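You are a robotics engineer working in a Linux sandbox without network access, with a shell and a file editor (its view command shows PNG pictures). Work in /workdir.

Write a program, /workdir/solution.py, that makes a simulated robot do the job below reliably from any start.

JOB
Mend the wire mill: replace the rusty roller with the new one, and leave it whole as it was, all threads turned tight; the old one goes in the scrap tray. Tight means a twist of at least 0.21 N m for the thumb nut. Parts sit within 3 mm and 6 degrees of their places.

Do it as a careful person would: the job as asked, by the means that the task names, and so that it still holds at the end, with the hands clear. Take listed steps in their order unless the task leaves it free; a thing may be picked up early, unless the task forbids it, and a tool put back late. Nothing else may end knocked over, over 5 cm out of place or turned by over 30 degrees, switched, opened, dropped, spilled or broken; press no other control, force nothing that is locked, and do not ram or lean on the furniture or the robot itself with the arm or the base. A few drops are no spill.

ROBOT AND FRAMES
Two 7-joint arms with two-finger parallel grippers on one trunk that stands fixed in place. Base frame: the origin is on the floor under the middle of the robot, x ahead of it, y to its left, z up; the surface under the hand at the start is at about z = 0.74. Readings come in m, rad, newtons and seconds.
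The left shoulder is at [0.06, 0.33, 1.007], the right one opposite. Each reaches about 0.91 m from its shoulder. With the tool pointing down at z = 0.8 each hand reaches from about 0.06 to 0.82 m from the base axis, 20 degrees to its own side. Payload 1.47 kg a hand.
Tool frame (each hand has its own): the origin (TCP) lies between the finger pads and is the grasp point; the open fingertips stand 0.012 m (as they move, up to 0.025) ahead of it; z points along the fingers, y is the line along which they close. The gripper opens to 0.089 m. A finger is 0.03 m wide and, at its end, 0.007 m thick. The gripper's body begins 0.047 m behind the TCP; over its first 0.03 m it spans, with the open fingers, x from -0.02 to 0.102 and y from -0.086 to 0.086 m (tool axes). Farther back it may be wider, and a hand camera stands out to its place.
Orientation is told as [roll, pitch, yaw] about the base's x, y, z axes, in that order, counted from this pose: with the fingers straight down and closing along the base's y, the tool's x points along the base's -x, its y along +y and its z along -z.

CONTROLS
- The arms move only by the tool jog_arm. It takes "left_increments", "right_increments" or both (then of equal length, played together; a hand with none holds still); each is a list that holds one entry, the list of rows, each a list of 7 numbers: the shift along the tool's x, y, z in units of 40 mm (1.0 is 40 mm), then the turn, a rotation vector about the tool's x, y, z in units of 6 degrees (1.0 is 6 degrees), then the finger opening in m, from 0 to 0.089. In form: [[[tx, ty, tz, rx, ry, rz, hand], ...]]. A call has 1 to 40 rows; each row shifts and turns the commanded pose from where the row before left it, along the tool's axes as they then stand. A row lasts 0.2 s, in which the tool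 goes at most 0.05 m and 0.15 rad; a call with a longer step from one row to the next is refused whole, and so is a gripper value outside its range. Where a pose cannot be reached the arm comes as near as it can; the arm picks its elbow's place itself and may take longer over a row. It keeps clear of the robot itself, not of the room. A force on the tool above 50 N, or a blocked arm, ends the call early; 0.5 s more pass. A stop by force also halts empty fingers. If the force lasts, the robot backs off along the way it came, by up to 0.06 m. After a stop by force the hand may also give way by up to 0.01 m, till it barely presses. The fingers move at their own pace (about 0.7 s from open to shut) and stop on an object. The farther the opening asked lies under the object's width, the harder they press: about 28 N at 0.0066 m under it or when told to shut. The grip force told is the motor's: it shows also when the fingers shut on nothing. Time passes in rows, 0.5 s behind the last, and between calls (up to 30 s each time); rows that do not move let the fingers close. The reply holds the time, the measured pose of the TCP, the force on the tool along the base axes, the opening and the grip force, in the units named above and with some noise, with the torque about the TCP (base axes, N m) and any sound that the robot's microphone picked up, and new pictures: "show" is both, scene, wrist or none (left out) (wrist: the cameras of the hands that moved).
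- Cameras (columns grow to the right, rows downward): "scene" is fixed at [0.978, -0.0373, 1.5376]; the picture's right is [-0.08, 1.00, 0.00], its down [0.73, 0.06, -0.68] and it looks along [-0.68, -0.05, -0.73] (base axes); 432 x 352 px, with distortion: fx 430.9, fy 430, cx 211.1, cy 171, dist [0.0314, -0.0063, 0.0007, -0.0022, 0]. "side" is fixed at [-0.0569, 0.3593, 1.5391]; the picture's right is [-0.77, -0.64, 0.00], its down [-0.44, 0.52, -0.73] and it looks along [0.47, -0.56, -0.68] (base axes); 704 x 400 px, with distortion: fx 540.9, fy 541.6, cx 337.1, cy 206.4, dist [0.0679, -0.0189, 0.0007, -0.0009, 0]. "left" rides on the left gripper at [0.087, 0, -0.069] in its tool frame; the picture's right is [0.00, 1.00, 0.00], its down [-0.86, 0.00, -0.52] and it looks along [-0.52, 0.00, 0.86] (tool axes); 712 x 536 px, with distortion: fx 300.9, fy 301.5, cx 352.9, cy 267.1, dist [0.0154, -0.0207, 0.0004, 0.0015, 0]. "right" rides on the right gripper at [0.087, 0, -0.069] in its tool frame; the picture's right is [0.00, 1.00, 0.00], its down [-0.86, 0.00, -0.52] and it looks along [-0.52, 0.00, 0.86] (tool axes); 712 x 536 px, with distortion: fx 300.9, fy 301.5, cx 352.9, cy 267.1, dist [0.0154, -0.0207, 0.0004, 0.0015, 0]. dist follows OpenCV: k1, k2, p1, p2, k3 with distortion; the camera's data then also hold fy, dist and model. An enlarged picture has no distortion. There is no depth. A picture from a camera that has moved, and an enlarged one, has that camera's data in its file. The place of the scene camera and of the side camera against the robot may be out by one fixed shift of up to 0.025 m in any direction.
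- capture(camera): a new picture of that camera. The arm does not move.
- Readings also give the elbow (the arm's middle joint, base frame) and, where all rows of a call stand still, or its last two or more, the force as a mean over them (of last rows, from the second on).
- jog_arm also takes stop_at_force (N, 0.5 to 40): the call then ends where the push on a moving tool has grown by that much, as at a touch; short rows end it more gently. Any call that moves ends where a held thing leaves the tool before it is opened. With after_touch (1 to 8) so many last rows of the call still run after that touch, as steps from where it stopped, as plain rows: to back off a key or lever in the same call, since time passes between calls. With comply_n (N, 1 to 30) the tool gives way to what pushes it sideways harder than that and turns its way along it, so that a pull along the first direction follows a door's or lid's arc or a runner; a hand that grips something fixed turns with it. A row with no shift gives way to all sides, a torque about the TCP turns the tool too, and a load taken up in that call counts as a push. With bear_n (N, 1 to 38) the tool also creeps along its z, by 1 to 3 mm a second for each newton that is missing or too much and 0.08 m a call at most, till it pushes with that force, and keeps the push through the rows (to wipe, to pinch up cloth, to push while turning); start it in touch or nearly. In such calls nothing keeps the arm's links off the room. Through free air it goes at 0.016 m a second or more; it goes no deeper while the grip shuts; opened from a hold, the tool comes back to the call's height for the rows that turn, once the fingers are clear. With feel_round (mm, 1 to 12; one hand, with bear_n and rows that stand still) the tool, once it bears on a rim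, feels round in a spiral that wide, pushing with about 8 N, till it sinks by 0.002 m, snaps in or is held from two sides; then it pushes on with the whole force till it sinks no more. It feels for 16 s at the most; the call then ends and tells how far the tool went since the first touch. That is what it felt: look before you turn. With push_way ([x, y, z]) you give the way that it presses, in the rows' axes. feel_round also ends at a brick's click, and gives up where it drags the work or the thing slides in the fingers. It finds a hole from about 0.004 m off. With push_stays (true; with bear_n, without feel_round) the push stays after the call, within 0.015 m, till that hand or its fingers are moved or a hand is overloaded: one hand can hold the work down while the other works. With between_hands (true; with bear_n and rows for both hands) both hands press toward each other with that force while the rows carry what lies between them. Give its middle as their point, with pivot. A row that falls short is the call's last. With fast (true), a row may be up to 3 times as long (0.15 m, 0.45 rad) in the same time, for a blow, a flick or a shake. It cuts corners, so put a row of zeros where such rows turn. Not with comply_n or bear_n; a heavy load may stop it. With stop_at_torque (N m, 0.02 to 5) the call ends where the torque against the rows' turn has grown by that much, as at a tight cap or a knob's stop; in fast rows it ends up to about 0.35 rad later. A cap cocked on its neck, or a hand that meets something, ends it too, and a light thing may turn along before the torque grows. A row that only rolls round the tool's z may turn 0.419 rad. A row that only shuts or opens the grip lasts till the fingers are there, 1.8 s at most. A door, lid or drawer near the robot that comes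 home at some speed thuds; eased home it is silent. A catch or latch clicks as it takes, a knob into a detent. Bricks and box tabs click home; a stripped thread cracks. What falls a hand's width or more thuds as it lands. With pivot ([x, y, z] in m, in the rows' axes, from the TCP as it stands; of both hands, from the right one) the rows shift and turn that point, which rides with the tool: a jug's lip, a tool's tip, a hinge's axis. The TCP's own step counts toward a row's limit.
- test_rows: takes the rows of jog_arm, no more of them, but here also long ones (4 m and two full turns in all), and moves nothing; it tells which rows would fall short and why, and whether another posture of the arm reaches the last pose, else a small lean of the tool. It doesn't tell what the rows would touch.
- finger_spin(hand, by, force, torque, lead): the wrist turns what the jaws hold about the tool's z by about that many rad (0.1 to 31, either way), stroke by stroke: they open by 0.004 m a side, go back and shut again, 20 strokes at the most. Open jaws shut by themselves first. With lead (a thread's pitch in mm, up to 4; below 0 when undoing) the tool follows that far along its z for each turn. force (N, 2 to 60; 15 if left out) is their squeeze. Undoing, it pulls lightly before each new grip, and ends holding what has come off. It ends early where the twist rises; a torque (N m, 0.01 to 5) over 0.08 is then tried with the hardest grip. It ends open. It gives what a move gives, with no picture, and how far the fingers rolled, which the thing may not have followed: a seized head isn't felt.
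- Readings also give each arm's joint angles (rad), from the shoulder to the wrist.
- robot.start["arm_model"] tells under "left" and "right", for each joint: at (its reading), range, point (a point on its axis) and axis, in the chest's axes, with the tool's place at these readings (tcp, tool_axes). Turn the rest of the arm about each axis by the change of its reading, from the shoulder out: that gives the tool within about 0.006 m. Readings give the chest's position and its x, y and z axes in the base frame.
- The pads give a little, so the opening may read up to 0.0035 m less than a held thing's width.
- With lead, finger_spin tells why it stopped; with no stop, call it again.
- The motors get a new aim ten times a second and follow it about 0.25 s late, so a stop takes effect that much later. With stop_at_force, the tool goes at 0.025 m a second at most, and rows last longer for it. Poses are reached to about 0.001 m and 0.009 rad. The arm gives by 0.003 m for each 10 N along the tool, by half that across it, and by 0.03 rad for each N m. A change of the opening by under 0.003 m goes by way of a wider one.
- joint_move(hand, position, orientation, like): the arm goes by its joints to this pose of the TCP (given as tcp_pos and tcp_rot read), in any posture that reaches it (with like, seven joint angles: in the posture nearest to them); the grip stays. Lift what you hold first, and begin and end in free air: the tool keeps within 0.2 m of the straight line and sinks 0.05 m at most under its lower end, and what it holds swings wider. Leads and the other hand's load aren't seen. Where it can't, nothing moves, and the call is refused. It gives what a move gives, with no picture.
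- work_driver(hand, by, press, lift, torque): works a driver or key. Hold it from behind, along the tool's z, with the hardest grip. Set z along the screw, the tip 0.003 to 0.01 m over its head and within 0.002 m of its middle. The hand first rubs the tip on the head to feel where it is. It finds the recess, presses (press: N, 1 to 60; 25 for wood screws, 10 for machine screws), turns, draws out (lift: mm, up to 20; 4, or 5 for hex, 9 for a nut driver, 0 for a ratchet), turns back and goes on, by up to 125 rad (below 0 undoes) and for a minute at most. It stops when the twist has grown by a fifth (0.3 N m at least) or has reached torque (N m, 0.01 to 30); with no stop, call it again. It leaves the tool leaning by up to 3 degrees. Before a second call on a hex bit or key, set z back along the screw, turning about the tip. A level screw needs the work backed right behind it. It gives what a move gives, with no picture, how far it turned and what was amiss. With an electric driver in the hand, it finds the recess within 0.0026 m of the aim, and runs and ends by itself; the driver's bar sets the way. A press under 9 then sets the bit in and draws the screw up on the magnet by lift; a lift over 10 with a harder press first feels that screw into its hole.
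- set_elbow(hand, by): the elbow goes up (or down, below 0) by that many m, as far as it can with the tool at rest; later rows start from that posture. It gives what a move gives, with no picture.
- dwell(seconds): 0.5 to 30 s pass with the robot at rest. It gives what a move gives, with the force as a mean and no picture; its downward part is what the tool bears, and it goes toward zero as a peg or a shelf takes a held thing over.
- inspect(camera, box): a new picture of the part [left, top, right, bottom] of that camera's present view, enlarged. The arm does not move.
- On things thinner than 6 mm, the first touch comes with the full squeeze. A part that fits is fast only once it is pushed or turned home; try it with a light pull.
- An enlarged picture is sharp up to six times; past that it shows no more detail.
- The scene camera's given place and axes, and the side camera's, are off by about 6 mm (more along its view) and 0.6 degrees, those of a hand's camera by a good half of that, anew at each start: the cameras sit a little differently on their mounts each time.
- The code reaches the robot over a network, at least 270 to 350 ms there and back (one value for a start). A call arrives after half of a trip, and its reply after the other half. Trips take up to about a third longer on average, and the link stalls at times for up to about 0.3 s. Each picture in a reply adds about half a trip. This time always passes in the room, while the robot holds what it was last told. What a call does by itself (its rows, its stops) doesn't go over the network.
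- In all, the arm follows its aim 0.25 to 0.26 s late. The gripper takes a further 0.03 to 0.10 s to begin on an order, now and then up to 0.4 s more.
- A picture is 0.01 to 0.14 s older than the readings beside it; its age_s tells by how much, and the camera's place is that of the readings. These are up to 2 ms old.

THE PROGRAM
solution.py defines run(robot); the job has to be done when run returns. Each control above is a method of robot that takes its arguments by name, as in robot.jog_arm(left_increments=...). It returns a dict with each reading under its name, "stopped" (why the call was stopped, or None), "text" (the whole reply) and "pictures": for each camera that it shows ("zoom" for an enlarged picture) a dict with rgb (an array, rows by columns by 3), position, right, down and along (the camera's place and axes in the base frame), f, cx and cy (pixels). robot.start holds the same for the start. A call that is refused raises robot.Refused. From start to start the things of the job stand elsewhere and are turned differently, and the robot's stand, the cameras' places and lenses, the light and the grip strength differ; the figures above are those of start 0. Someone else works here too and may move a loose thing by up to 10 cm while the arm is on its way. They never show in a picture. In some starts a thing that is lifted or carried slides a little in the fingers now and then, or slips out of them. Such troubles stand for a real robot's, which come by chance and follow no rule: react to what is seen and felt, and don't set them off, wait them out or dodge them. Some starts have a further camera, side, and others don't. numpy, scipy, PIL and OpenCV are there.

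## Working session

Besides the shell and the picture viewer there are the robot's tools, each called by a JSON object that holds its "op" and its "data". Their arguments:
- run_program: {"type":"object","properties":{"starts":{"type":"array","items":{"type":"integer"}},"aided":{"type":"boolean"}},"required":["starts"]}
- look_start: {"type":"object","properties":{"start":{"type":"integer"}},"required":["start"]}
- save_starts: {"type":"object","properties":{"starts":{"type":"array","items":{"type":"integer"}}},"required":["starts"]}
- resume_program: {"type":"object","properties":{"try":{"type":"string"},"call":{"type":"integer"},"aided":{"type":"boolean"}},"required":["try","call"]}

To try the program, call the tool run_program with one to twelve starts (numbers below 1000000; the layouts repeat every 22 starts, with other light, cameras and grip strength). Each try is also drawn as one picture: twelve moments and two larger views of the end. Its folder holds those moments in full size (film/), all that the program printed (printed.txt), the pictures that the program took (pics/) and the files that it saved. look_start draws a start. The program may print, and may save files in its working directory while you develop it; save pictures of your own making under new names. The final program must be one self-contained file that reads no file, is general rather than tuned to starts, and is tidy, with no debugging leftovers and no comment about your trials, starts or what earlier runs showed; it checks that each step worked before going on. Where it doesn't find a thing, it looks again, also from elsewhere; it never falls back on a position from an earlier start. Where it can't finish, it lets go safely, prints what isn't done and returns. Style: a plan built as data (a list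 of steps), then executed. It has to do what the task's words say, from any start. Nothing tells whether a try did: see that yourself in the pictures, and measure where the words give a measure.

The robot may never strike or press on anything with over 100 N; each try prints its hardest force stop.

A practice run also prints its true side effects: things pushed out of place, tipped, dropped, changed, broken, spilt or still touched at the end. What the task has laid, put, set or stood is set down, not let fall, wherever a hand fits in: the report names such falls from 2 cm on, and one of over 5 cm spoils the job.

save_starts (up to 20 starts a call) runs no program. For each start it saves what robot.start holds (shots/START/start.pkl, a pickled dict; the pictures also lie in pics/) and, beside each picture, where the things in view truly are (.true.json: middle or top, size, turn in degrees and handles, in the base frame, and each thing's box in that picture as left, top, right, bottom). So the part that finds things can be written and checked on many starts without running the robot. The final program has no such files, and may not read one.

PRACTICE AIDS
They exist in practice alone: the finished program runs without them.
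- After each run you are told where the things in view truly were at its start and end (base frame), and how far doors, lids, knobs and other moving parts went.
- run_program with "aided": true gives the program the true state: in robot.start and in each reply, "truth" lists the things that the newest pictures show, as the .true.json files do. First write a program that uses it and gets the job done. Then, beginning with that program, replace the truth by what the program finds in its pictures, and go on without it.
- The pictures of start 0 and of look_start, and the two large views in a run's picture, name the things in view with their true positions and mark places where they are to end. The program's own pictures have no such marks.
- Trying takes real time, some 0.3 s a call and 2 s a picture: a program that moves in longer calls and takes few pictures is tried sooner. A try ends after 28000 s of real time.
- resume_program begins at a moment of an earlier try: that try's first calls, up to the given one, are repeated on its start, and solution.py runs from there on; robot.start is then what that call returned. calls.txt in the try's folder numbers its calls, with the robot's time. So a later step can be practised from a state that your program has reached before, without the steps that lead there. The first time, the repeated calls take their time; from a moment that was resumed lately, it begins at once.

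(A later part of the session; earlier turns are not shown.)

```bash
cd /workdir && cat src/a*.py
```

```text
"""Mend the wire mill: swap the rusty roller for the new one and screw the mill together again.

The hand cameras find the things by fitting their known shapes to the pictures. PLAN, at the
end of the file, lists the steps of the job; each is checked, and tried again if it failed.
"""
import copy
import math
from collections import namedtuple
from functools import cached_property, lru_cache, partial
from itertools import product

import cv2
import numpy as np
from numpy.linalg import inv, norm
from scipy.ndimage import map_coordinates, maximum_filter1d
from scipy.spatial.transform import Rotation

MM = 0.001
DEG = np.pi / 180
TURN = 2 * np.pi
TABLE_HEIGHT = 0.74


class Trouble(Exception):
    """A step did not work out."""


# ------------------------------------------------------------------ poses (4 x 4 matrices)

def pose(place=(0, 0, 0), yaw=0.0):
    return twist([*place, 0, 0, yaw])


def tilt(roll=0.0, pitch=0.0):
    return twist([0, 0, 0, roll, pitch, 0])


def twist(step):
    """The pose with this shift and this rotation vector."""
    result = np.eye(4)
    result[:3, :3] = Rotation.from_rotvec(step[3:]).as_matrix()
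    result[:3, 3] = step[:3]
    return result


def untwist(frame):
    return np.r_[frame[:3, 3], Rotation.from_matrix(frame[:3, :3]).as_rotvec()]


def apply(frame, points):
    return np.asarray(points) @ frame[:3, :3].T + frame[:3, 3]


def raised(frame, height):
    return pose((0, 0, height)) @ frame


def spun(frame, angle):
    """A pose turned about the vertical through its own origin."""
    return pose(frame[:3, 3], angle) @ pose(-frame[:3, 3]) @ frame


def on_end(frame):
    return abs(frame[2, 0]) > 0.8


def heading(frame):
    if on_end(frame):
        return np.arctan2(-frame[0, 1], frame[1, 1])
    return np.arctan2(frame[1, 0], frame[0, 0])


def roll_of(frame):
    return np.arctan2(frame[2, 1], frame[2, 2])


def lean(frame):
    """The angle between the frame's z and the vertical."""
    return np.arccos(np.clip(frame[2, 2], -1, 1))


def apart(a, b):
    """The level distance between two poses."""
    return norm(a[:2, 3] - b[:2, 3])


def wrap(angle):
    return (angle + np.pi) % TURN - np.pi


def grid(*axes):
    return np.array(list(product(*[np.atleast_1d(axis) for axis in axes])), float)


def ring(radius, z, count=12):
    angle = np.arange(count) * TURN / count
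    return np.c_[radius * np.cos(angle), radius * np.sin(angle), np.full(count, z)]


# ------------------------------------------------------------------ shapes (sizes in mm)

class Solid:
    """A box, or a cylinder along one of the axes. A hollow one only shows its rims."""

    def __init__(self, x, y, z, axis=None, bevel=1.0, hollow=False):
        low, high = np.sort([x, y, z], axis=1).T * MM
        self.centre, self.half = (low + high) / 2, (high - low) / 2
        self.axis, self.bevel, self.hollow = axis, bevel * MM, hollow

    def shifted(self, offset):
        spans = (self.centre + offset + np.outer([-1, 1], self.half)).T / MM
        return Solid(*spans, self.axis, self.bevel / MM, self.hollow)

    @cached_property
    def skin(self):
        """Points all over the surface."""
        spacing = max(7 * MM, self.half.max() / 12)
        unit = grid(*[np.linspace(-1, 1, int(2 * h / spacing) + 2) for h in self.half])
        unit = unit[np.abs(unit).max(axis=1) == 1]
        if self.axis is not None:
            across = np.arange(3) != self.axis
            unit[:, across] /= np.maximum(norm(unit[:, across], axis=1), 1)[:, None]
        return self.centre + unit * self.half

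    def distance(self, points):
        """How far points are outside the solid; below zero inside."""
        over = np.abs(points - self.centre) - self.half
        if self.axis is not None:
            across = np.arange(3) != self.axis
            radial = norm((points - self.centre)[:, across], axis=1) - self.half[across][0]
            over = np.c_[over[:, self.axis], radial]
        return norm(np.maximum(over, 0), axis=1) + np.minimum(over.max(axis=1), 0)

    def hides(self, points, eye):
        """Whether the line of sight from each point to the eye passes through the solid."""
        half = (self.half - (0.6 if self.axis is None else 0.3) * MM)[:, None]
        start, way = (points - self.centre).T.copy(), (eye - points + 1e-9).T.copy()
        a, b = (-half - start) / way, (half - start) / way
        enter, leave = np.minimum(a, b).max(axis=0), np.maximum(a, b).min(axis=0)
        if self.axis is not None:
            across = np.arange(3) != self.axis
            start, way = start[across], way[across]
            square, mixed = (way * way).sum(axis=0), (start * way).sum(axis=0)
            root = mixed ** 2 - square * ((start * start).sum(axis=0) - half[across][0] ** 2)
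            root = np.sqrt(np.maximum(root, 0))
            enter = np.maximum(enter, (-mixed - root) / square)
            leave = np.minimum(leave, (-mixed + root) / square)
        return (leave > np.maximum(enter, 0)) & (enter < 1)

    def edges(self, eye):
        """Points on the edges that face the eye, and the directions of these edges."""
        found = []
        for a in range(3) if self.axis is None else [self.axis]:
            order = [a, (a + 1) % 3, (a + 2) % 3]
            half, sight = self.half[order], (eye - self.centre)[order]
            steps = np.linspace(-0.85, 0.85, min(int(half[0] / (2 * MM)) + 2, 24)) * half[0]
            rows = [np.c_[steps, np.tile([*corner, 1, 0, 0], (len(steps), 1))]
                    for corner in self.corners(half[1:], sight[1:])]
            if self.axis is not None:
                y, z, zero = ring(1, 0, int(half[1] / MM) + 14).T
                for end in (-half[0], half[0]):
                    shown = (sight[0] / end > 1) | (y * sight[1] + z * sight[2] > half[1])
                    rows.append(np.c_[zero + end, y * half[1], z * half[1], zero, -z, y][shown])
            found += [row.reshape(-1, 2, 3)[:, :, np.argsort(order)] for row in rows]
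        found = np.concatenate(found) if found else np.zeros((0, 2, 3))
        return found[:, 0] + self.centre, found[:, 1]

    def corners(self, half, sight):
        """Where the edges along one axis cross the section across it, as seen from a point."""
        if self.axis is not None:
            if norm(sight) <= half[0] or self.hollow:
                return []
            middle, wide = np.arctan2(sight[1], sight[0]), np.arccos(half[0] / norm(sight))
            return [half * (np.cos(a), np.sin(a)) for a in (middle - wide, middle + wide)]
        found = []
        for out in np.array([(-1, -1), (-1, 1), (1, -1), (1, 1)]):
            core = out * (half - self.bevel)
            view = sight - core
            faces = np.count_nonzero(out * view > 0)
            if faces == 1:
                grazing = view[::-1] * (-1, 1)
                out = grazing * (grazing @ out)
            if faces:
                found.append(core + self.bevel * out / np.hypot(*out))
        return found


def box(half_x, half_y, z, bevel=1.0):
    return Solid((-half_x, half_x), (-half_y, half_y), z, bevel=bevel)


def post(x, y, z, radius, hollow=False):
    return Solid((x - radius, x + radius), (y - radius, y + radius), z, axis=2, hollow=hollow)


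def shaft(x, z, radius):
    return Solid(x, (-radius, radius), (z - radius, z + radius), axis=0)


def mirrored(make):
    return [solid for side in (-1, 1) for solid in make(side)]


class Shape:
    """Solids, and what tells them in a picture.

    Patches are (colour, weight, points); a weight below zero asks for any other colour. Lines are
    (direction, weight, points), and help where glare bleaches the colours. Rolls are the angles
    about its x in which the shape can lie on the table. Order is that of its symmetry about z.
    """

    def __init__(self, solids, patches, lines=(), rolls=(0,), order=1):
        self.solids, self.patches, self.lines = solids, patches, lines
        self.rolls, self.order = np.array(rolls) * DEG, order
        self.symmetries = [pose(yaw=k * TURN / order) for k in range(order)]
        self.skin = np.concatenate([solid.skin for solid in solids])
        self.rest = -self.skin[:, 2].min()

    def resting(self, frame, level=TABLE_HEIGHT):
        """A pose let down till the shape touches a level surface."""
        return raised(frame, level - apply(frame, self.skin)[:, 2].min())

    def lying(self, frame):
        """The nearest pose in which the shape lies still on the table."""
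        roll = self.rolls[np.abs(wrap(self.rolls - roll_of(frame))).argmin()]
        lie = tilt(pitch=-np.sign(frame[2, 0]) * np.pi / 2) if on_end(frame) else tilt(roll)
        return self.resting(pose(frame[:3, 3], heading(frame)) @ lie)


STUD_X, STUD_TOP, THREAD_PITCH = 79, 146, 1.25 * MM

# The mill's origin is on the table between its studs, and its x points to the crank.
MILL = Shape(
    [box(99.3, 50, (0, 14), 2), box(37, 20.5, (0, 46), 2), shaft((104, 151), 28, 8.6)]
    + mirrored(lambda s: [
        Solid((s * 36.7, s * 53), (-28, 28), (0, 60)),
        Solid((s * 36.7, s * 53), (-28, -12.2), (0, 114), bevel=1.5),
        Solid((s * 36.7, s * 53), (12.2, 28), (0, 114), bevel=1.5),
        post(s * STUD_X, 0, (0, 124), 8.9), post(s * STUD_X, 0, (124, STUD_TOP - 0.5), 3.4),
        post(s * 82, -36, (0, 15), 7), post(s * 82, 36, (0, 15), 7)]),
    [("blue", 1, grid((-93, -65, -30, 0, 30, 65, 93), (-43, 43), 14)),
     ("blue", 1, grid((-54, -36, -18, 0, 18, 36, 54), (-10, 10), 136)),
     ("blue", -1, np.r_[grid((-90, -45, 0, 45, 90), (-64, 64), 0),
                        grid((-113, 113), (-40, 40), 0)]),
     ("blue", -1, grid((-87, -71, 71, 87), (-7, 7), 153)),
     ("dark", 0.6, grid((118, 130, 142), (-3, 3), 34)),
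     ("dark", -0.6, grid((-118, -130, -142), (-3, 3), 34))])

TRAY = Shape(
    [box(84, 46, (0, 4))] + mirrored(lambda s: [
        Solid((-80, 80), (s * 44.5, s * 47.5), (0, 24), bevel=0.5),
        Solid((s * 82, s * 85), (-42, 42), (0, 24), bevel=0.5)]),
    [("red", 1, grid(np.linspace(-75, 75, 6), (-38, 0, 38), 20)),
     ("red", -1, np.r_[grid((-60, 0, 60), (-60, 60), 20), grid((-97, 97), (-25, 25), 20)])],
    order=2)

# The leaflet's face leans back; as an obstacle it counts as a flight of steps.
LEAFLET_LEAN = 27 * DEG


def on_leaflet(across, up):
    x, slant = grid(across, up).T
    return np.c_[x, slant * np.sin(LEAFLET_LEAN) - 94.5, slant * np.cos(LEAFLET_LEAN)]


LEAFLET = Shape(
    [Solid((-220, 220), (z * np.tan(LEAFLET_LEAN) - 102, 100), (z, z + 23))
     for z in np.arange(12) * 23],
    [("blue", 1, np.r_[on_leaflet((-172, -150), (180, 195)), on_leaflet((-55, -25), (45, 80)),
                       on_leaflet((68, 110, 155), (48, 87))]),
     ("grey", 1, np.r_[on_leaflet(np.linspace(-198, 198, 7), (12, 135, 288)),
                       on_leaflet((-200, 45, 200), (40, 70, 100))]),
     ("blue", -1, np.r_[on_leaflet((-200, -108, 45, 185), (50, 90)),
                        on_leaflet((-160, -30, 110), (15, 135))]),
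     ("grey", -0.5, grid(np.linspace(-190, 190, 7), -108, 0))])

BRIDGE = Shape(
    [box(94.7, 16, (-6, 6), 0.5)] + mirrored(lambda s: [
        Solid((s * 38, s * 52), (-9, 9), (-10, -6)), post(s * STUD_X, 0, (5, 6), 5, hollow=True)]),
    [("blue", 1, grid((-89, -60, -30, 0, 30, 60, 89), (-10, 10), 6)),
     ("blue", -1, np.r_[grid((-80, -40, 0, 40, 80), (-28, 28), 0), grid((-106, 106), (-8, 8), 0)])],
    [(0, 1, grid(np.linspace(-85, 85, 7), (-16, 16), 3)), (90, 0.5, grid((-95, 95), (-8, 8), 3))],
    rolls=(0, 180, 90, -90), order=2)

# The nut's origin is the middle of its head.
NUT = Shape(
    [post(0, 0, (-5.8, 5.8), 15.5), post(0, 0, (-11, -5.8), 8.9),
     post(0, 0, (5, 5.8), 4.3, hollow=True), post(0, 0, (-11, -10.2), 4.3, hollow=True)],
    [("brass", 1, ring(10.5, 5.8)), ("brass", -1, ring(26, 5.8))],
    [(90 + 30 * k, 0.25, point[None]) for k, point in enumerate(ring(15.5, 5.8))],
    rolls=(0, 180, 90), order=12)


def roller(barrel):
    """A roller has its origin in the middle of its barrel, and its x points to its gear."""
    return Shape(
        [shaft((-35.4, 35.4), 0, 14.9), shaft((-55.4, -53), 0, 5.9), shaft((55.7, 64), 0, 15)]
        + mirrored(lambda s: [Solid((s * 36.8, s * 53), (-11, 11), (-15.3, 15.3), bevel=1.5)]),
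        [(barrel, 1, grid((-26, -13, 0, 13, 26), (-4, 4), 15)),
         ("brass", 0.6, grid((-48, -42, 42, 48), (-6, 0, 6), 15)),
         ("brass", -0.6, np.r_[grid((-45, 45), (-33, 33), 8), grid((-74, 76), (-6, 6), 8)]),
         ("dark", 0.4, grid((59, 62), (-8, 0, 8), 15)),
         ("dark", -0.4, grid((-59, -62), (-8, 0, 8), 15))],
        [(90, 2, grid((-53, -37, 37, 53), (-6, 0, 6), 15)),
         (0, 1, grid((-48, -42, 42, 48), (-11, 11), 15)),
         (0, 1, grid((-26, -13, 0, 13, 26), (-15.5, 15.5), 0)),
         (90, 0.5, grid(64, (-9, 0, 9), 8)),
         (90, -1, grid((-20, -10, 0, 10, 20), (-6, 6), 15))],
        rolls=(0, 80, -80))


@lru_cache(maxsize=None)
def gripper(opening):
    """The hand's solids in its tool frame, with the fingers this many mm apart."""
    gap = opening / 2
    tip = 55 * np.sqrt(1 - ((opening - 18) / 110) ** 2) - 30
    return mirrored(lambda s: [
        Solid((-16, 16), (s * gap, s * (gap + 8)), (tip - 15, tip)),
        Solid((-16, 16), (s * gap, s * (gap + 14)), (tip - 35, tip - 15)),
        Solid((-16, 16), (s * gap, s * (gap + 28)), (tip - 50, tip - 35)),
        Solid((-16, 16), (s * gap, s * (gap + 42)), (-100, tip - 50))]) + [
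        box(38, 50, (-230, -47)), Solid((-65, 0), (-35, 35), (-150, -90))]


@lru_cache(maxsize=None)
def hand_skin(opening):
    """Points on the hand, its camera and its wrist, and on the fingers when they grip."""
    solids = gripper(round(opening / MM)) + [
        Solid((-16, 16), (-22, -14), (15, 24.6)), Solid((-16, 16), (14, 22), (15, 24.6)),
        Solid((20, 115), (-18, 18), (-130, -58)), post(0, 0, (-300, -205), 115)]
    return np.concatenate([solid.skin for solid in solids])


class Thing:
    """Something on the table: its shape, where it is, and for a part its seat in the mill."""

    def __init__(self, name, shape, seat=None):
        self.name, self.shape = name, shape
        self.seat = None if seat is None else pose(np.array(seat) * MM)
        self.pose = None
        self.mounted = False
        self.fell_at = None             # where it left the fingers, till it is laid down again
        self.height = 0.0               # of a nut on its stud, over its seat

    def lose(self, last_place):
        self.pose, self.mounted, self.fell_at = None, False, last_place[:2, 3]


class Terrain:
    """How high the things stand, as a map of the space in front of the robot."""

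    CELL, CORNER, CELLS = 2 * MM, np.array([0.0, -0.9]), (600, 900)

    def __init__(self, things):
        self.maps = {0: np.full(self.CELLS[::-1], TABLE_HEIGHT, np.float32)}
        skins = [apply(thing.pose, solid.skin) for thing in things for solid in thing.shape.solids]
        for skin in sorted(skins, key=lambda skin: skin[:, 2].max()):
            cv2.fillConvexPoly(self.maps[0], cv2.convexHull(self.cells(skin)), skin[:, 2].max())

    def cells(self, points):
        cells = np.rint((points[:, :2] - self.CORNER) / self.CELL).astype(np.int32)
        return np.clip(cells, 0, np.array(self.CELLS, np.int32) - 1)

    def heights(self, points, margin=0.0):
        """The height of the highest thing within a margin round each point."""
        reach = round(margin / self.CELL)
        if reach not in self.maps:
            disc = cv2.getStructuringElement(cv2.MORPH_ELLIPSE, (2 * reach + 1,) * 2)
            self.maps[reach] = cv2.dilate(self.maps[0], disc)
        x, y = self.cells(points).T
        return self.maps[reach][y, x]

    def headroom(self, frame, skin, margin, floor=TABLE_HEIGHT):
        """How far a body can sink from a pose, keeping a margin on all sides."""
        points = apply(frame, skin)
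        return (points[:, 2] - np.maximum(self.heights(points, margin), floor)).min()
```

```bash
cd /workdir && cat src/b*.py src/c*.py
```

```text
# ------------------------------------------------------------------ pictures

Sighting = namedtuple("Sighting", "score pose")
Outline = namedtuple("Outline", "pixels normals by_pose by_mount share")
UNSEEN = Sighting(0.0, None)


def ramp(values, low, high):
    return np.clip((values - low) / (high - low), 0, 1)


def sample(image, pixels):
    """Interpolates an image at a two-dimensional array of pixel positions."""
    return cv2.remap(image, pixels.astype(np.float32), None, cv2.INTER_LINEAR,
                     borderMode=cv2.BORDER_REPLICATE)


def edge_strength(slopes, normals):
    """By how much a picture changes more across lines with these normals than along them."""
    xx, xy, yy = np.moveaxis(slopes, -1, 0)
    nx, ny = np.moveaxis(normals, -1, 0)
    across = np.maximum(xx * nx * nx + 2 * xy * nx * ny + yy * ny * ny, 0)
    return np.maximum(np.sqrt(across) - np.sqrt(np.maximum(xx + yy - across, 0)), 0)


def normals_of(tangents):
    x, y = np.moveaxis(tangents, -1, 0)
    length = np.hypot(x, y) + 1e-9
    return np.stack([-y / length, x / length], axis=-1)


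def colour_maps(rgb):
    """How well each pixel fits each named colour, judged against the wood around it."""
    r, g, b = np.log(cv2.GaussianBlur(rgb.astype(np.float32), (0, 0), 0.8) + 8).transpose(2, 0, 1)
    warmth, redness, light = r - b, r - 2 * g + b, (r + g + b) / 3
    wood = (warmth > -0.05) & (warmth < 1) & (redness < 0.12) & (light > np.median(light) - 0.5)

    def over_wood(values):
        usual = np.median(values[wood]) if wood.any() else np.median(values)
        coarse = np.where(wood, values - usual, 0)[::4, ::4]
        coarse = cv2.medianBlur(np.clip(128 + 100 * coarse, 0, 255).astype(np.uint8), 35)
        local = (cv2.resize(coarse, values.shape[::-1]).astype(np.float32) - 128) / 100
        return values - usual - local

    warmer, redder, lighter = over_wood(warmth), over_wood(redness), over_wood(light)
    blue, red = ramp(-warmth, 0.15, 0.35), ramp(redder, 0.15, 0.35)
    dark = ramp(-lighter, 0.5, 1.1) * ramp(-warmer, -0.1, 0.1) * ramp(warmth, -0.7, -0.4)
    brass = ramp(warmer, 0.08, 0.3) * ramp(-redder, -0.1, 0.05)
    gleam = ramp(r, np.log(240), np.log(258)) * ramp(lighter, 0.03, 0.15)
    grey = np.maximum(ramp(-warmer, 0.03, 0.15), ramp(-warmth, -0.2, -0.1))
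    return {"blue": blue, "red": red, "dark": dark, "brass": np.maximum(brass, gleam),
            "rust": ramp(warmer, 0.1, 0.3) * ramp(redder, 0.0, 0.12),
            "grey": grey * (1 - blue) * (1 - dark)}


class View:
    """A picture of a hand camera. Its mount corrects the camera pose that the robot reports."""

    def __init__(self, picture, mount, hand):
        self.rgb, self.mount, self.hand = picture["rgb"], mount, hand
        axes = np.c_[picture["right"], picture["down"], picture["along"]]
        self.reported = twist([*picture["position"], *Rotation.from_matrix(axes).as_rotvec()])
        self.focal = np.array([picture["f"], picture.get("fy", picture["f"])])
        self.middle = np.array([picture["cx"], picture["cy"]])
        self.distortion = picture.get("dist", np.zeros(5))

    @property
    def camera(self):
        return self.reported @ twist(self.mount)

    @cached_property
    def colours(self):
        return colour_maps(self.rgb)

    @cached_property
    def slopes(self):
        """The structure tensor (xx, xy, yy) of the picture's colours."""
        image = cv2.GaussianBlur(np.sqrt(self.rgb.astype(np.float32) / 255), (0, 0), 0.7)
        dy, dx = np.gradient(image, axis=(0, 1))
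        return np.dstack([(dx * dx).sum(axis=2), (dx * dy).sum(axis=2), (dy * dy).sum(axis=2)])

    def pixels(self, local):
        """Projects points given in the camera's frame."""
        x, y = local[:, :2].T / np.maximum(local[:, 2], 0.001)
        k1, k2, p1, p2, k3 = self.distortion
        r2 = np.minimum(x * x + y * y, 2.5)
        gain = 1 + r2 * (k1 + r2 * (k2 + r2 * k3))
        return self.middle + self.focal * np.c_[x * gain + 2 * p1 * x * y + p2 * (r2 + 2 * x * x),
                                                y * gain + 2 * p2 * x * y + p1 * (r2 + 2 * y * y)]

    def project(self, points, blockers):
        """The pixels of points in the base frame, and which of the points are in plain view.

        Blockers are (pose, solids) pairs that may stand in the way, as the own hand does.
        """
        camera = self.camera
        pixels = self.pixels(apply(inv(camera), points))
        size = np.array(self.rgb.shape[1::-1])
        shown = np.flatnonzero(((pixels > 3) & (pixels < size - 4)).all(axis=1))
        for frame, solids in [self.hand, *blockers]:
            local, eye = apply(inv(frame), points[shown]), apply(inv(frame), camera[:3, 3])
            hidden = np.zeros(len(shown), bool)
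            for solid in solids:
                if not solid.hollow:
                    hidden |= solid.hides(local, eye)
            shown = shown[~hidden]
        return pixels, np.isin(np.arange(len(points)), shown)

    def outline(self, solids, frame, blockers):
        """The visible edges, and how each moves across itself with the pose and the mount."""
        to_camera = inv(self.camera) @ frame
        eye = inv(to_camera)[:3, 3]
        points, ways = map(np.concatenate, zip(*[solid.edges(eye) for solid in solids]))
        clear = apply(frame, points)[:, 2] > TABLE_HEIGHT + 2.5 * MM
        clear &= ~np.any([s.hides(points, eye) for s in solids if not s.hollow], axis=0)
        points, ways = points[clear], ways[clear]
        pixels, shown = self.project(apply(frame, points), blockers)
        points, ways, pixels = points[shown], ways[shown], pixels[shown]
        local = apply(to_camera, points)
        rates = np.dstack([self.pixels(local + step) - pixels for step in np.eye(3) * 1e-6]) * 1e6
        normals = normals_of(np.einsum("nij,nj->ni", rates, ways @ to_camera[:3, :3].T))
        rate = np.einsum("ni,nij->nj", normals, rates)
        own_rate = rate @ to_camera[:3, :3]
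        return Outline(pixels, normals, np.c_[own_rate, np.cross(points, own_rate)],
                       -np.c_[rate, np.cross(local, rate)], shown.sum() / max(len(shown), 1))

    def without(self, bodies):
        """A copy of the view with the edges of these (pose, solids) pairs rubbed out."""
        keep = np.ones(self.rgb.shape[:2], np.float32)
        for k, (frame, solids) in enumerate(bodies):
            pixels, normals = self.outline(solids, frame, bodies[:k] + bodies[k + 1:])[:2]
            along = normals_of(normals) * 2.5 * MM * self.focal / (self.camera - frame)[2, 3]
            strokes = np.rint(np.stack([pixels - along, pixels + along], axis=1)).astype(np.int32)
            cv2.polylines(keep, strokes, False, 0, 3)
        view = copy.copy(self)
        view.slopes = self.slopes * keep[..., None]
        return view

    def contrast(self, outline, offsets):
        """The strength of edges that run along the outline, at these offsets across it."""
        pixels = outline.pixels[:, None] + offsets[:, None] * outline.normals[:, None]
        return edge_strength(sample(self.slopes, pixels), outline.normals[:, None])

    def nearest_edges(self, outline, reach):
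        """The offset of the clearest edge near each outline point, and the weight it deserves."""
        offsets = np.arange(-reach - 0.5, reach + 0.6, 0.5)
        strength = self.contrast(outline, offsets)
        left, middle, right = strength[:, :-2], strength[:, 1:-1], strength[:, 2:]
        peaks = middle * (middle >= np.maximum(left, right))
        best = (peaks * np.exp(-(offsets[1:-1] / reach) ** 2)).argmax(axis=1)
        at = np.arange(len(best)), best
        bend = np.minimum(left[at] - 2 * middle[at] + right[at], -1e-6)
        found = offsets[best + 1] + np.clip(0.25 * (left[at] - right[at]) / bend, -0.5, 0.5)
        return found, ramp(peaks[at], 0.008, 0.03) / (1 + (2 * found / reach) ** 2)

    def vote(self, outline, spread):
        """Of many pose changes within the spread, the one that lays the outline on most edges."""
        trials = np.random.default_rng(0).uniform(-1, 1, (1500, 6)) * spread
        shifts = outline.by_pose[::len(outline.pixels) // 400 + 1] @ trials.T
        reach = int(min(np.abs(shifts).max(), 90)) + 1
        strength = self.contrast(outline, np.arange(-reach, reach + 1.0))
        strength = strength[::len(outline.pixels) // 400 + 1]
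        strength = cv2.GaussianBlur(strength / (strength + 0.04), (0, 1), 0.5 + shifts.std() / 5,
                                    sigmaY=0.1)
        index = np.clip(np.rint(shifts).astype(int) + reach, 0, 2 * reach)
        return trials[np.take_along_axis(strength, index, axis=1).sum(axis=0).argmax()]

    def fit(self, solids, frame, spread, blockers):
        """Moves a pose, by about the spread in each of its own axes, onto the picture's edges."""
        moved = np.zeros(6)
        for scale, reach in ((1, 0), (0.45, 0), (0.2, 0), (0, 3), (0, 2), (0, 2)):
            outline = self.outline(solids, frame, blockers)
            if len(outline.pixels) < 15:
                return UNSEEN
            if scale:
                step = self.vote(outline, spread * scale)
            else:
                found, weight = self.nearest_edges(outline, reach)
                step = solve(outline.by_pose, found, weight, moved, spread / 2)
            frame, moved = frame @ twist(step), moved + step
        return Sighting(weight.mean() * ramp(outline.share, 0.2, 0.6), frame)

    def likeness(self, shape, frame, blockers):
        """How well the colours at a pose agree with a shape's patches: 1 at best."""
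        total = best = 0.0
        if lean(frame) > 50 * DEG and shape is not BRIDGE:
            frame = pose(frame[:3, 3], heading(frame))
        for colour, weight, points in shape.patches:
            pixels, shown = self.project(apply(frame, points * MM), blockers)
            values = sample(self.colours[colour], pixels[None])[0]
            total += weight * (values * shown).mean()
            best += max(weight, 0) * max(shown.mean(), 0.5)
        return total / best

    def sweep(self, shape, centre, radius, blockers, terrain, count, floor=TABLE_HEIGHT):
        """The free poses on a level, near a place, where a shape's patches and lines fit best."""
        height = floor + shape.rest
        size = max(np.abs(points[:, :2]).max() for _, _, points in shape.patches) * MM
        cell = max(2.5 * MM, size / 30, radius / 130)
        pad = int(1.5 * size / cell)
        width = 2 * int(radius / cell) + 1
        knots = (width + 2 * pad) // 4 + 1
        corner = centre - (width // 2 + pad) * cell
        plane = corner + (grid(range(knots), range(knots)) * 4 + 1.5) * cell
        blur = max(1.0, 0.5 * cell * self.focal[0] / (self.camera[2, 3] - height))
        slopes = cv2.GaussianBlur(self.slopes, (0, 0), blur)

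        @lru_cache(maxsize=None)
        def seen_at(level):
            points = np.c_[plane, np.full(len(plane), height + level * MM)]
            pixels, shown = self.project(points, blockers)
            shown &= terrain.heights(points) < floor + 6 * MM
            coarse = np.c_[pixels, shown].reshape(knots, knots, 3).astype(np.float32)
            fine = cv2.resize(coarse, None, fx=4, fy=4)
            return fine[..., :2], fine[..., 2], np.gradient(fine[..., :2], axis=(0, 1))

        @lru_cache(maxsize=None)
        def layer(cue, level):
            pixels, shown, (along_x, along_y) = seen_at(level)
            if cue in self.colours:
                values = sample(self.colours[cue], pixels)
            else:
                normals = normals_of(math.cos(cue * DEG) * along_x + math.sin(cue * DEG) * along_y)
                values = ramp(edge_strength(sample(slopes, pixels), normals), 0.003, 0.03)
            return cv2.GaussianBlur((values * shown).astype(np.float32), (0, 0), 0.6)

        yaws = np.arange(0, 360 // shape.order, 5)
        scores = np.zeros((len(yaws), width, width), np.float32)
        for score, yaw in zip(scores, yaws):
            lines = [(15 * round((way + yaw) / 15) % 180, *rest) for way, *rest in shape.lines]
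            for cue, weight, points in shape.patches + lines:
                cells = np.rint(apply(pose(yaw=yaw * DEG), points)[:, :2] * MM / cell).astype(int)
                for (i, j), z in zip(cells + pad, points[:, 2]):
                    values = layer(cue, round(z))[i:i + width, j:j + width]
                    cv2.scaleAdd(values, weight / len(points), score, score)
        poses = []
        for _ in range(count):
            k, i, j = np.unravel_index(scores.argmax(), scores.shape)
            place = corner + np.array([i + pad, j + pad]) * cell
            poses.append(pose((*place, height), yaws[k] * DEG))
            alike = np.abs(wrap((yaws - yaws[k]) * DEG * shape.order)) < 25 * DEG * shape.order
            scores[alike, max(i - 5, 0):i + 6, max(j - 5, 0):j + 6] = -9
        return poses


def solve(rates, found, weight, moved, leeway):
    """The least-squares step onto the found edges; leeway limits how far it strays in all."""
    stiffness = 2 / np.maximum(leeway, 1e-7)
    weight = np.sqrt(weight)
    return np.linalg.lstsq(np.r_[rates * weight[:, None], np.diag(stiffness)],
                           np.r_[found * weight, -moved * stiffness], rcond=None)[0]


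def spread(x=0.0, y=0.0, z=0.0, roll=0.0, pitch=0.0, yaw=0.0):
    """How far a pose may be off along (mm) and about (degrees) its own axes."""
    return np.r_[np.array([x, y, z]) * MM, np.array([roll, pitch, yaw]) * DEG]


def level_spread(frame, *level):
    """A spread along and about the base's axes, told in the axes of a pose."""
    return (spread(*level).reshape(2, 3) @ np.abs(spun(frame, -heading(frame))[:3, :3])).ravel()


def best(sightings):
    return max(sightings, key=lambda sighting: sighting.score, default=UNSEEN)


# ------------------------------------------------------------------ arms

DOWN = np.diag([-1.0, 1.0, -1.0, 1.0])
ARM_LENGTH = 0.6483                     # from the shoulder to the wrist
HAND_LENGTH, WRIST_OFFSET = 0.247, 0.076
ROLL_RANGE = 2.6                        # of the last joint, either way
OPEN, AJAR, SHUT = 0.048, 0.041, 0.02


def between(start, end, step):
    """Poses from one to another, at most a step and a row's turn apart."""
    change = untwist(inv(start) @ end)
    count = math.ceil(max(norm(change[:3]) / step, norm(change[3:]) / 0.14, 1))
    turns = [twist([0, 0, 0, *change[3:] * k / count]) for k in range(1, count + 1)]
    return [start @ pose(change[:3] * k / count) @ turn for k, turn in enumerate(turns, 1)]


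class Arm:
    """One arm with its camera. Its wind is the hand's yaw, counted from the way the arm points."""

    def __init__(self, robot, side):
        self.robot, self.side = robot, side
        start, model = robot.start, robot.start["arm_model"][side]
        self.shoulder = start["chest position"] + np.array(model["point"][0]) @ start["chest axes"]
        self.pan_sign = np.sign(model["axis"][0][2])
        self.roll_sign = np.sign(np.dot(model["axis"][6], model["tool_axes"][2]))
        self.read(start)
        self.opening = min(self.width, 0.089)
        self.mount = np.zeros(6)
        self.load = self.hold = None    # the thing in the hand, and its pose in the tool frame
        self.first_view = View(start["pictures"][side], self.mount, self.body())
        self.camera_to_tool = inv(self.first_view.reported) @ self.tool

    def read(self, reply):
        self.tool = np.eye(4)
        self.tool[:3, :3] = Rotation.from_euler("xyz", reply[self.side + "_tcp_rot"]).as_matrix()
        self.tool[:3, 3] = reply[self.side + "_tcp_pos"]
        self.tool = self.tool @ DOWN
        self.width = reply[self.side + "_gripper_width"]
        self.torque = reply[self.side + "_ft_torque"][2]
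        self.joints = reply[self.side + "_joint angles"]
        self.last_joint = self.joints[6] * self.roll_sign

    def body(self):
        return self.tool, gripper(round(self.width / MM))

    def skin(self):
        """Points on the hand and its load, in the tool frame."""
        if self.load:
            return np.r_[hand_skin(AJAR), apply(self.hold, self.load.shape.skin)]
        return hand_skin(max(self.opening, OPEN))

    def look(self):
        picture = self.robot.capture(camera=self.side)["pictures"][self.side]
        view = View(picture, self.mount, None)
        self.tool = view.reported @ self.camera_to_tool
        view.hand = self.body()
        return view

    def holds_something(self):
        return self.opening <= SHUT < self.width - 3 * MM

    # -- reach

    def polar(self, tool):
        """Radius, bearing, height and wind of a tool pose."""
        x, y = tool[:2, 3] - self.shoulder[:2]
        bearing = math.atan2(y, x)
        wind = (heading(tool @ DOWN) - bearing) % TURN
        return np.array([math.hypot(x, y), bearing, tool[2, 3], wind])

    def unpolar(self, radius, bearing, height, wind, *slant):
        place = self.shoulder[:2] + radius * np.array([np.cos(bearing), np.sin(bearing)])
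        level = pose((*place, height), bearing + wind)
        return (level @ twist([0, 0, 0, *slant]) if slant else level) @ DOWN

    def wrist(self, tool):
        """Where the wrist is for a tool pose, as seen from the shoulder."""
        axis = tool[:3, 2]
        behind = tool[:3, 3] - HAND_LENGTH * axis - self.shoulder
        across = behind - (behind @ axis) * axis
        return behind - WRIST_OFFSET * across / norm(across)

    def headway(self, tool):
        """How much higher than a pose the hand can get."""
        x, y, z = self.wrist(tool)
        return math.sqrt(max(ARM_LENGTH ** 2 - x * x - y * y, 0)) - z

    def strain(self, tool):
        """How awkward a pose is for this arm; over 1 it is out of reach."""
        wrist = self.wrist(tool)
        if norm(wrist) > ARM_LENGTH - MM:
            return np.inf
        _, bearing, _, wind = self.polar(tool)
        inward = -bearing * np.sign(self.shoulder[1])
        return max(abs(wind - np.pi) / (135 * DEG), inward / (80 * DEG),
                   0.15 / norm(wrist[:2]), (norm(wrist) - 0.45) / 0.22)

    def above(self, tool, height):
        """A pose raised by a height, or by as much as the arm can."""
        return raised(tool, np.clip(self.headway(tool), 0, height))

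    def behind(self, tool, distance):
        """A pose drawn back along the fingers by a distance, or by as much as the arm can."""
        return tool @ pose((0, 0, -np.clip(self.headway(tool), 0, distance)))

    def drawn_in(self, tool):
        """A pose moved level towards the shoulder, if that is what it takes to reach it."""
        x, y, z = self.wrist(tool)
        share = math.sqrt(max((ARM_LENGTH - MM) ** 2 - z * z, 0) / (x * x + y * y))
        return pose(min(share - 1, 0) * np.array([x, y, 0])) @ tool

    def lookout(self, place, height, wind):
        """The upright pose at this height that is nearest to a place."""
        radius, bearing = self.polar(pose((*place, 0)))[:2]
        rise = height + HAND_LENGTH - self.shoulder[2]
        farthest = np.sqrt(ARM_LENGTH ** 2 - rise ** 2) + WRIST_OFFSET - 0.02
        return self.unpolar(np.clip(radius, 0.28, farthest), bearing, height, wind)

    def rest(self):
        return self.unpolar(0.3, 25 * DEG * np.sign(self.shoulder[1]), 1.1, np.pi)

    def routes(self, goal):
        """Yields rows of poses that lead to a goal. They differ in where the hand turns."""
        start, end = [np.r_[self.polar(tool), untwist(spun(tool, -heading(tool @ DOWN)) @ DOWN)[3:]]
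                      for tool in (self.tool, goal)]
        start[3] += TURN * round((np.pi - self.last_joint - start[3]) / TURN)
        inner = np.r_[0.4, (start[1:3] + end[1:3]) / 2]
        turn_at = [[np.r_[place[:3], start[3:]], np.r_[place[:3], end[3:]]]
                   for place in (start, end, inner)]
        for corners in [[start, end]] + [[start, *turn, end] for turn in turn_at]:
            points = [start]
            for a, b in zip(corners, corners[1:]):
                change = b - a
                length = np.hypot(change[0], change[1] * max(a[0], b[0]))
                angle = np.hypot(change[1] + change[3], norm(change[4:]))
                count = math.ceil(max(length / 0.025, angle / 0.13, np.abs(change).max()))
                points += list(np.linspace(a, b, count + 1)[1:])
            yield [self.unpolar(*point) for point in points]

    # -- moves

    def swing(self, goal):
        """Goes to an upright pose by the joints, and ends with the elbow squarely over the arm."""
        _, bearing, _, wind = self.polar(goal)
        like = [bearing * self.pan_sign, 0, 0, self.joints[3], 0, self.joints[5],
                (np.pi - wind) * self.roll_sign]
        orientation = Rotation.from_matrix((goal @ DOWN)[:3, :3]).as_euler("xyz")
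        reply = self.robot.joint_move(hand=self.side, position=goal[:3, 3].tolist(),
                                      orientation=orientation.tolist(), like=[*map(float, like)])
        self.read(reply)
        note_reply(self, reply, [], "swing")  #DEV

    def jog(self, steps, opening=None, **stop):
        """Sets the fingers, then makes the steps. Tells whether the stop asked for ended them."""
        if opening is not None and opening != self.opening:
            self.opening, steps = opening, [np.zeros(6), *steps]
        if not len(steps):
            return False
        units = np.repeat([0.04, 6 * DEG], 3)
        rows = [[*map(float, step / units), float(self.opening)] for step in steps]
        reply = self.robot.jog_arm(**{self.side + "_increments": [rows]}, **stop)
        self.read(reply)
        note_reply(self, reply, rows, stop)  #DEV
        if self.load and not self.holds_something():
            raise Trouble(f"the {self.load.name} slipped out of the {self.side} hand")
        if reply["stopped"] and not (stop and "asked" in reply["stopped"]):
            raise Trouble(f"the {self.side} arm was stopped: {reply['stopped']}")
        return bool(reply["stopped"])

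    def grip(self, opening):
        self.jog([], opening)

    def follow(self, poses, step=0.035, **stop):
        """Goes through the poses. Tells whether the stop asked for ended the move."""
        poses = poses[:1] + [p for a, b in zip(poses, poses[1:]) for p in between(a, b, step)]
        while poses:
            poses = between(self.tool, poses[0], step) + poses[1:]
            chain, poses = [self.tool] + poses[:40], poses[40:]
            if self.jog([untwist(inv(a) @ b) for a, b in zip(chain, chain[1:])], **stop):
                return True
            if self.miss(chain[-1]) > 15 * MM:
                raise Trouble(f"the {self.side} arm fell short of its aim")
        return False

    def miss(self, goal):
        """How far the hand is from a pose, with a degree counting as about a millimetre."""
        error = untwist(inv(goal) @ self.tool)
        return max(norm(error[:3]), 0.06 * norm(error[3:]))

    def settle(self, goal, within=0.5 * MM):
        """Goes to a pose in free air, and corrects what the joints' play leaves over."""
        for _ in range(4):
            if self.miss(goal) > within:
                self.follow([goal], 0.02)
        note("settle", untwist(inv(goal) @ self.tool) / np.repeat([MM, DEG], 3))  #DEV

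    def feel(self, goal, force, step=5 * MM):
        """Moves slowly to a pose. Tells whether something held the hand back on the way."""
        return self.follow([goal], step, stop_at_force=force) or self.miss(goal) > 3 * MM

    def roll_room(self, way):
        """How far the hand can still roll clockwise (way 1) or anticlockwise (-1)."""
        return ROLL_RANGE - way * self.last_joint

    def roll(self, angle, opening, advance=0.0, rate=0.41, **stop):
        """Rolls the hand clockwise. Returns the angle made and whether the stop ended it."""
        before, count = self.last_joint, math.ceil(abs(angle) / rate + 1e-9)
        steps = [np.array([0, 0, advance, 0, 0, angle]) / count] * count
        stopped = self.jog(steps, opening, **stop)
        return self.last_joint - before, stopped
```

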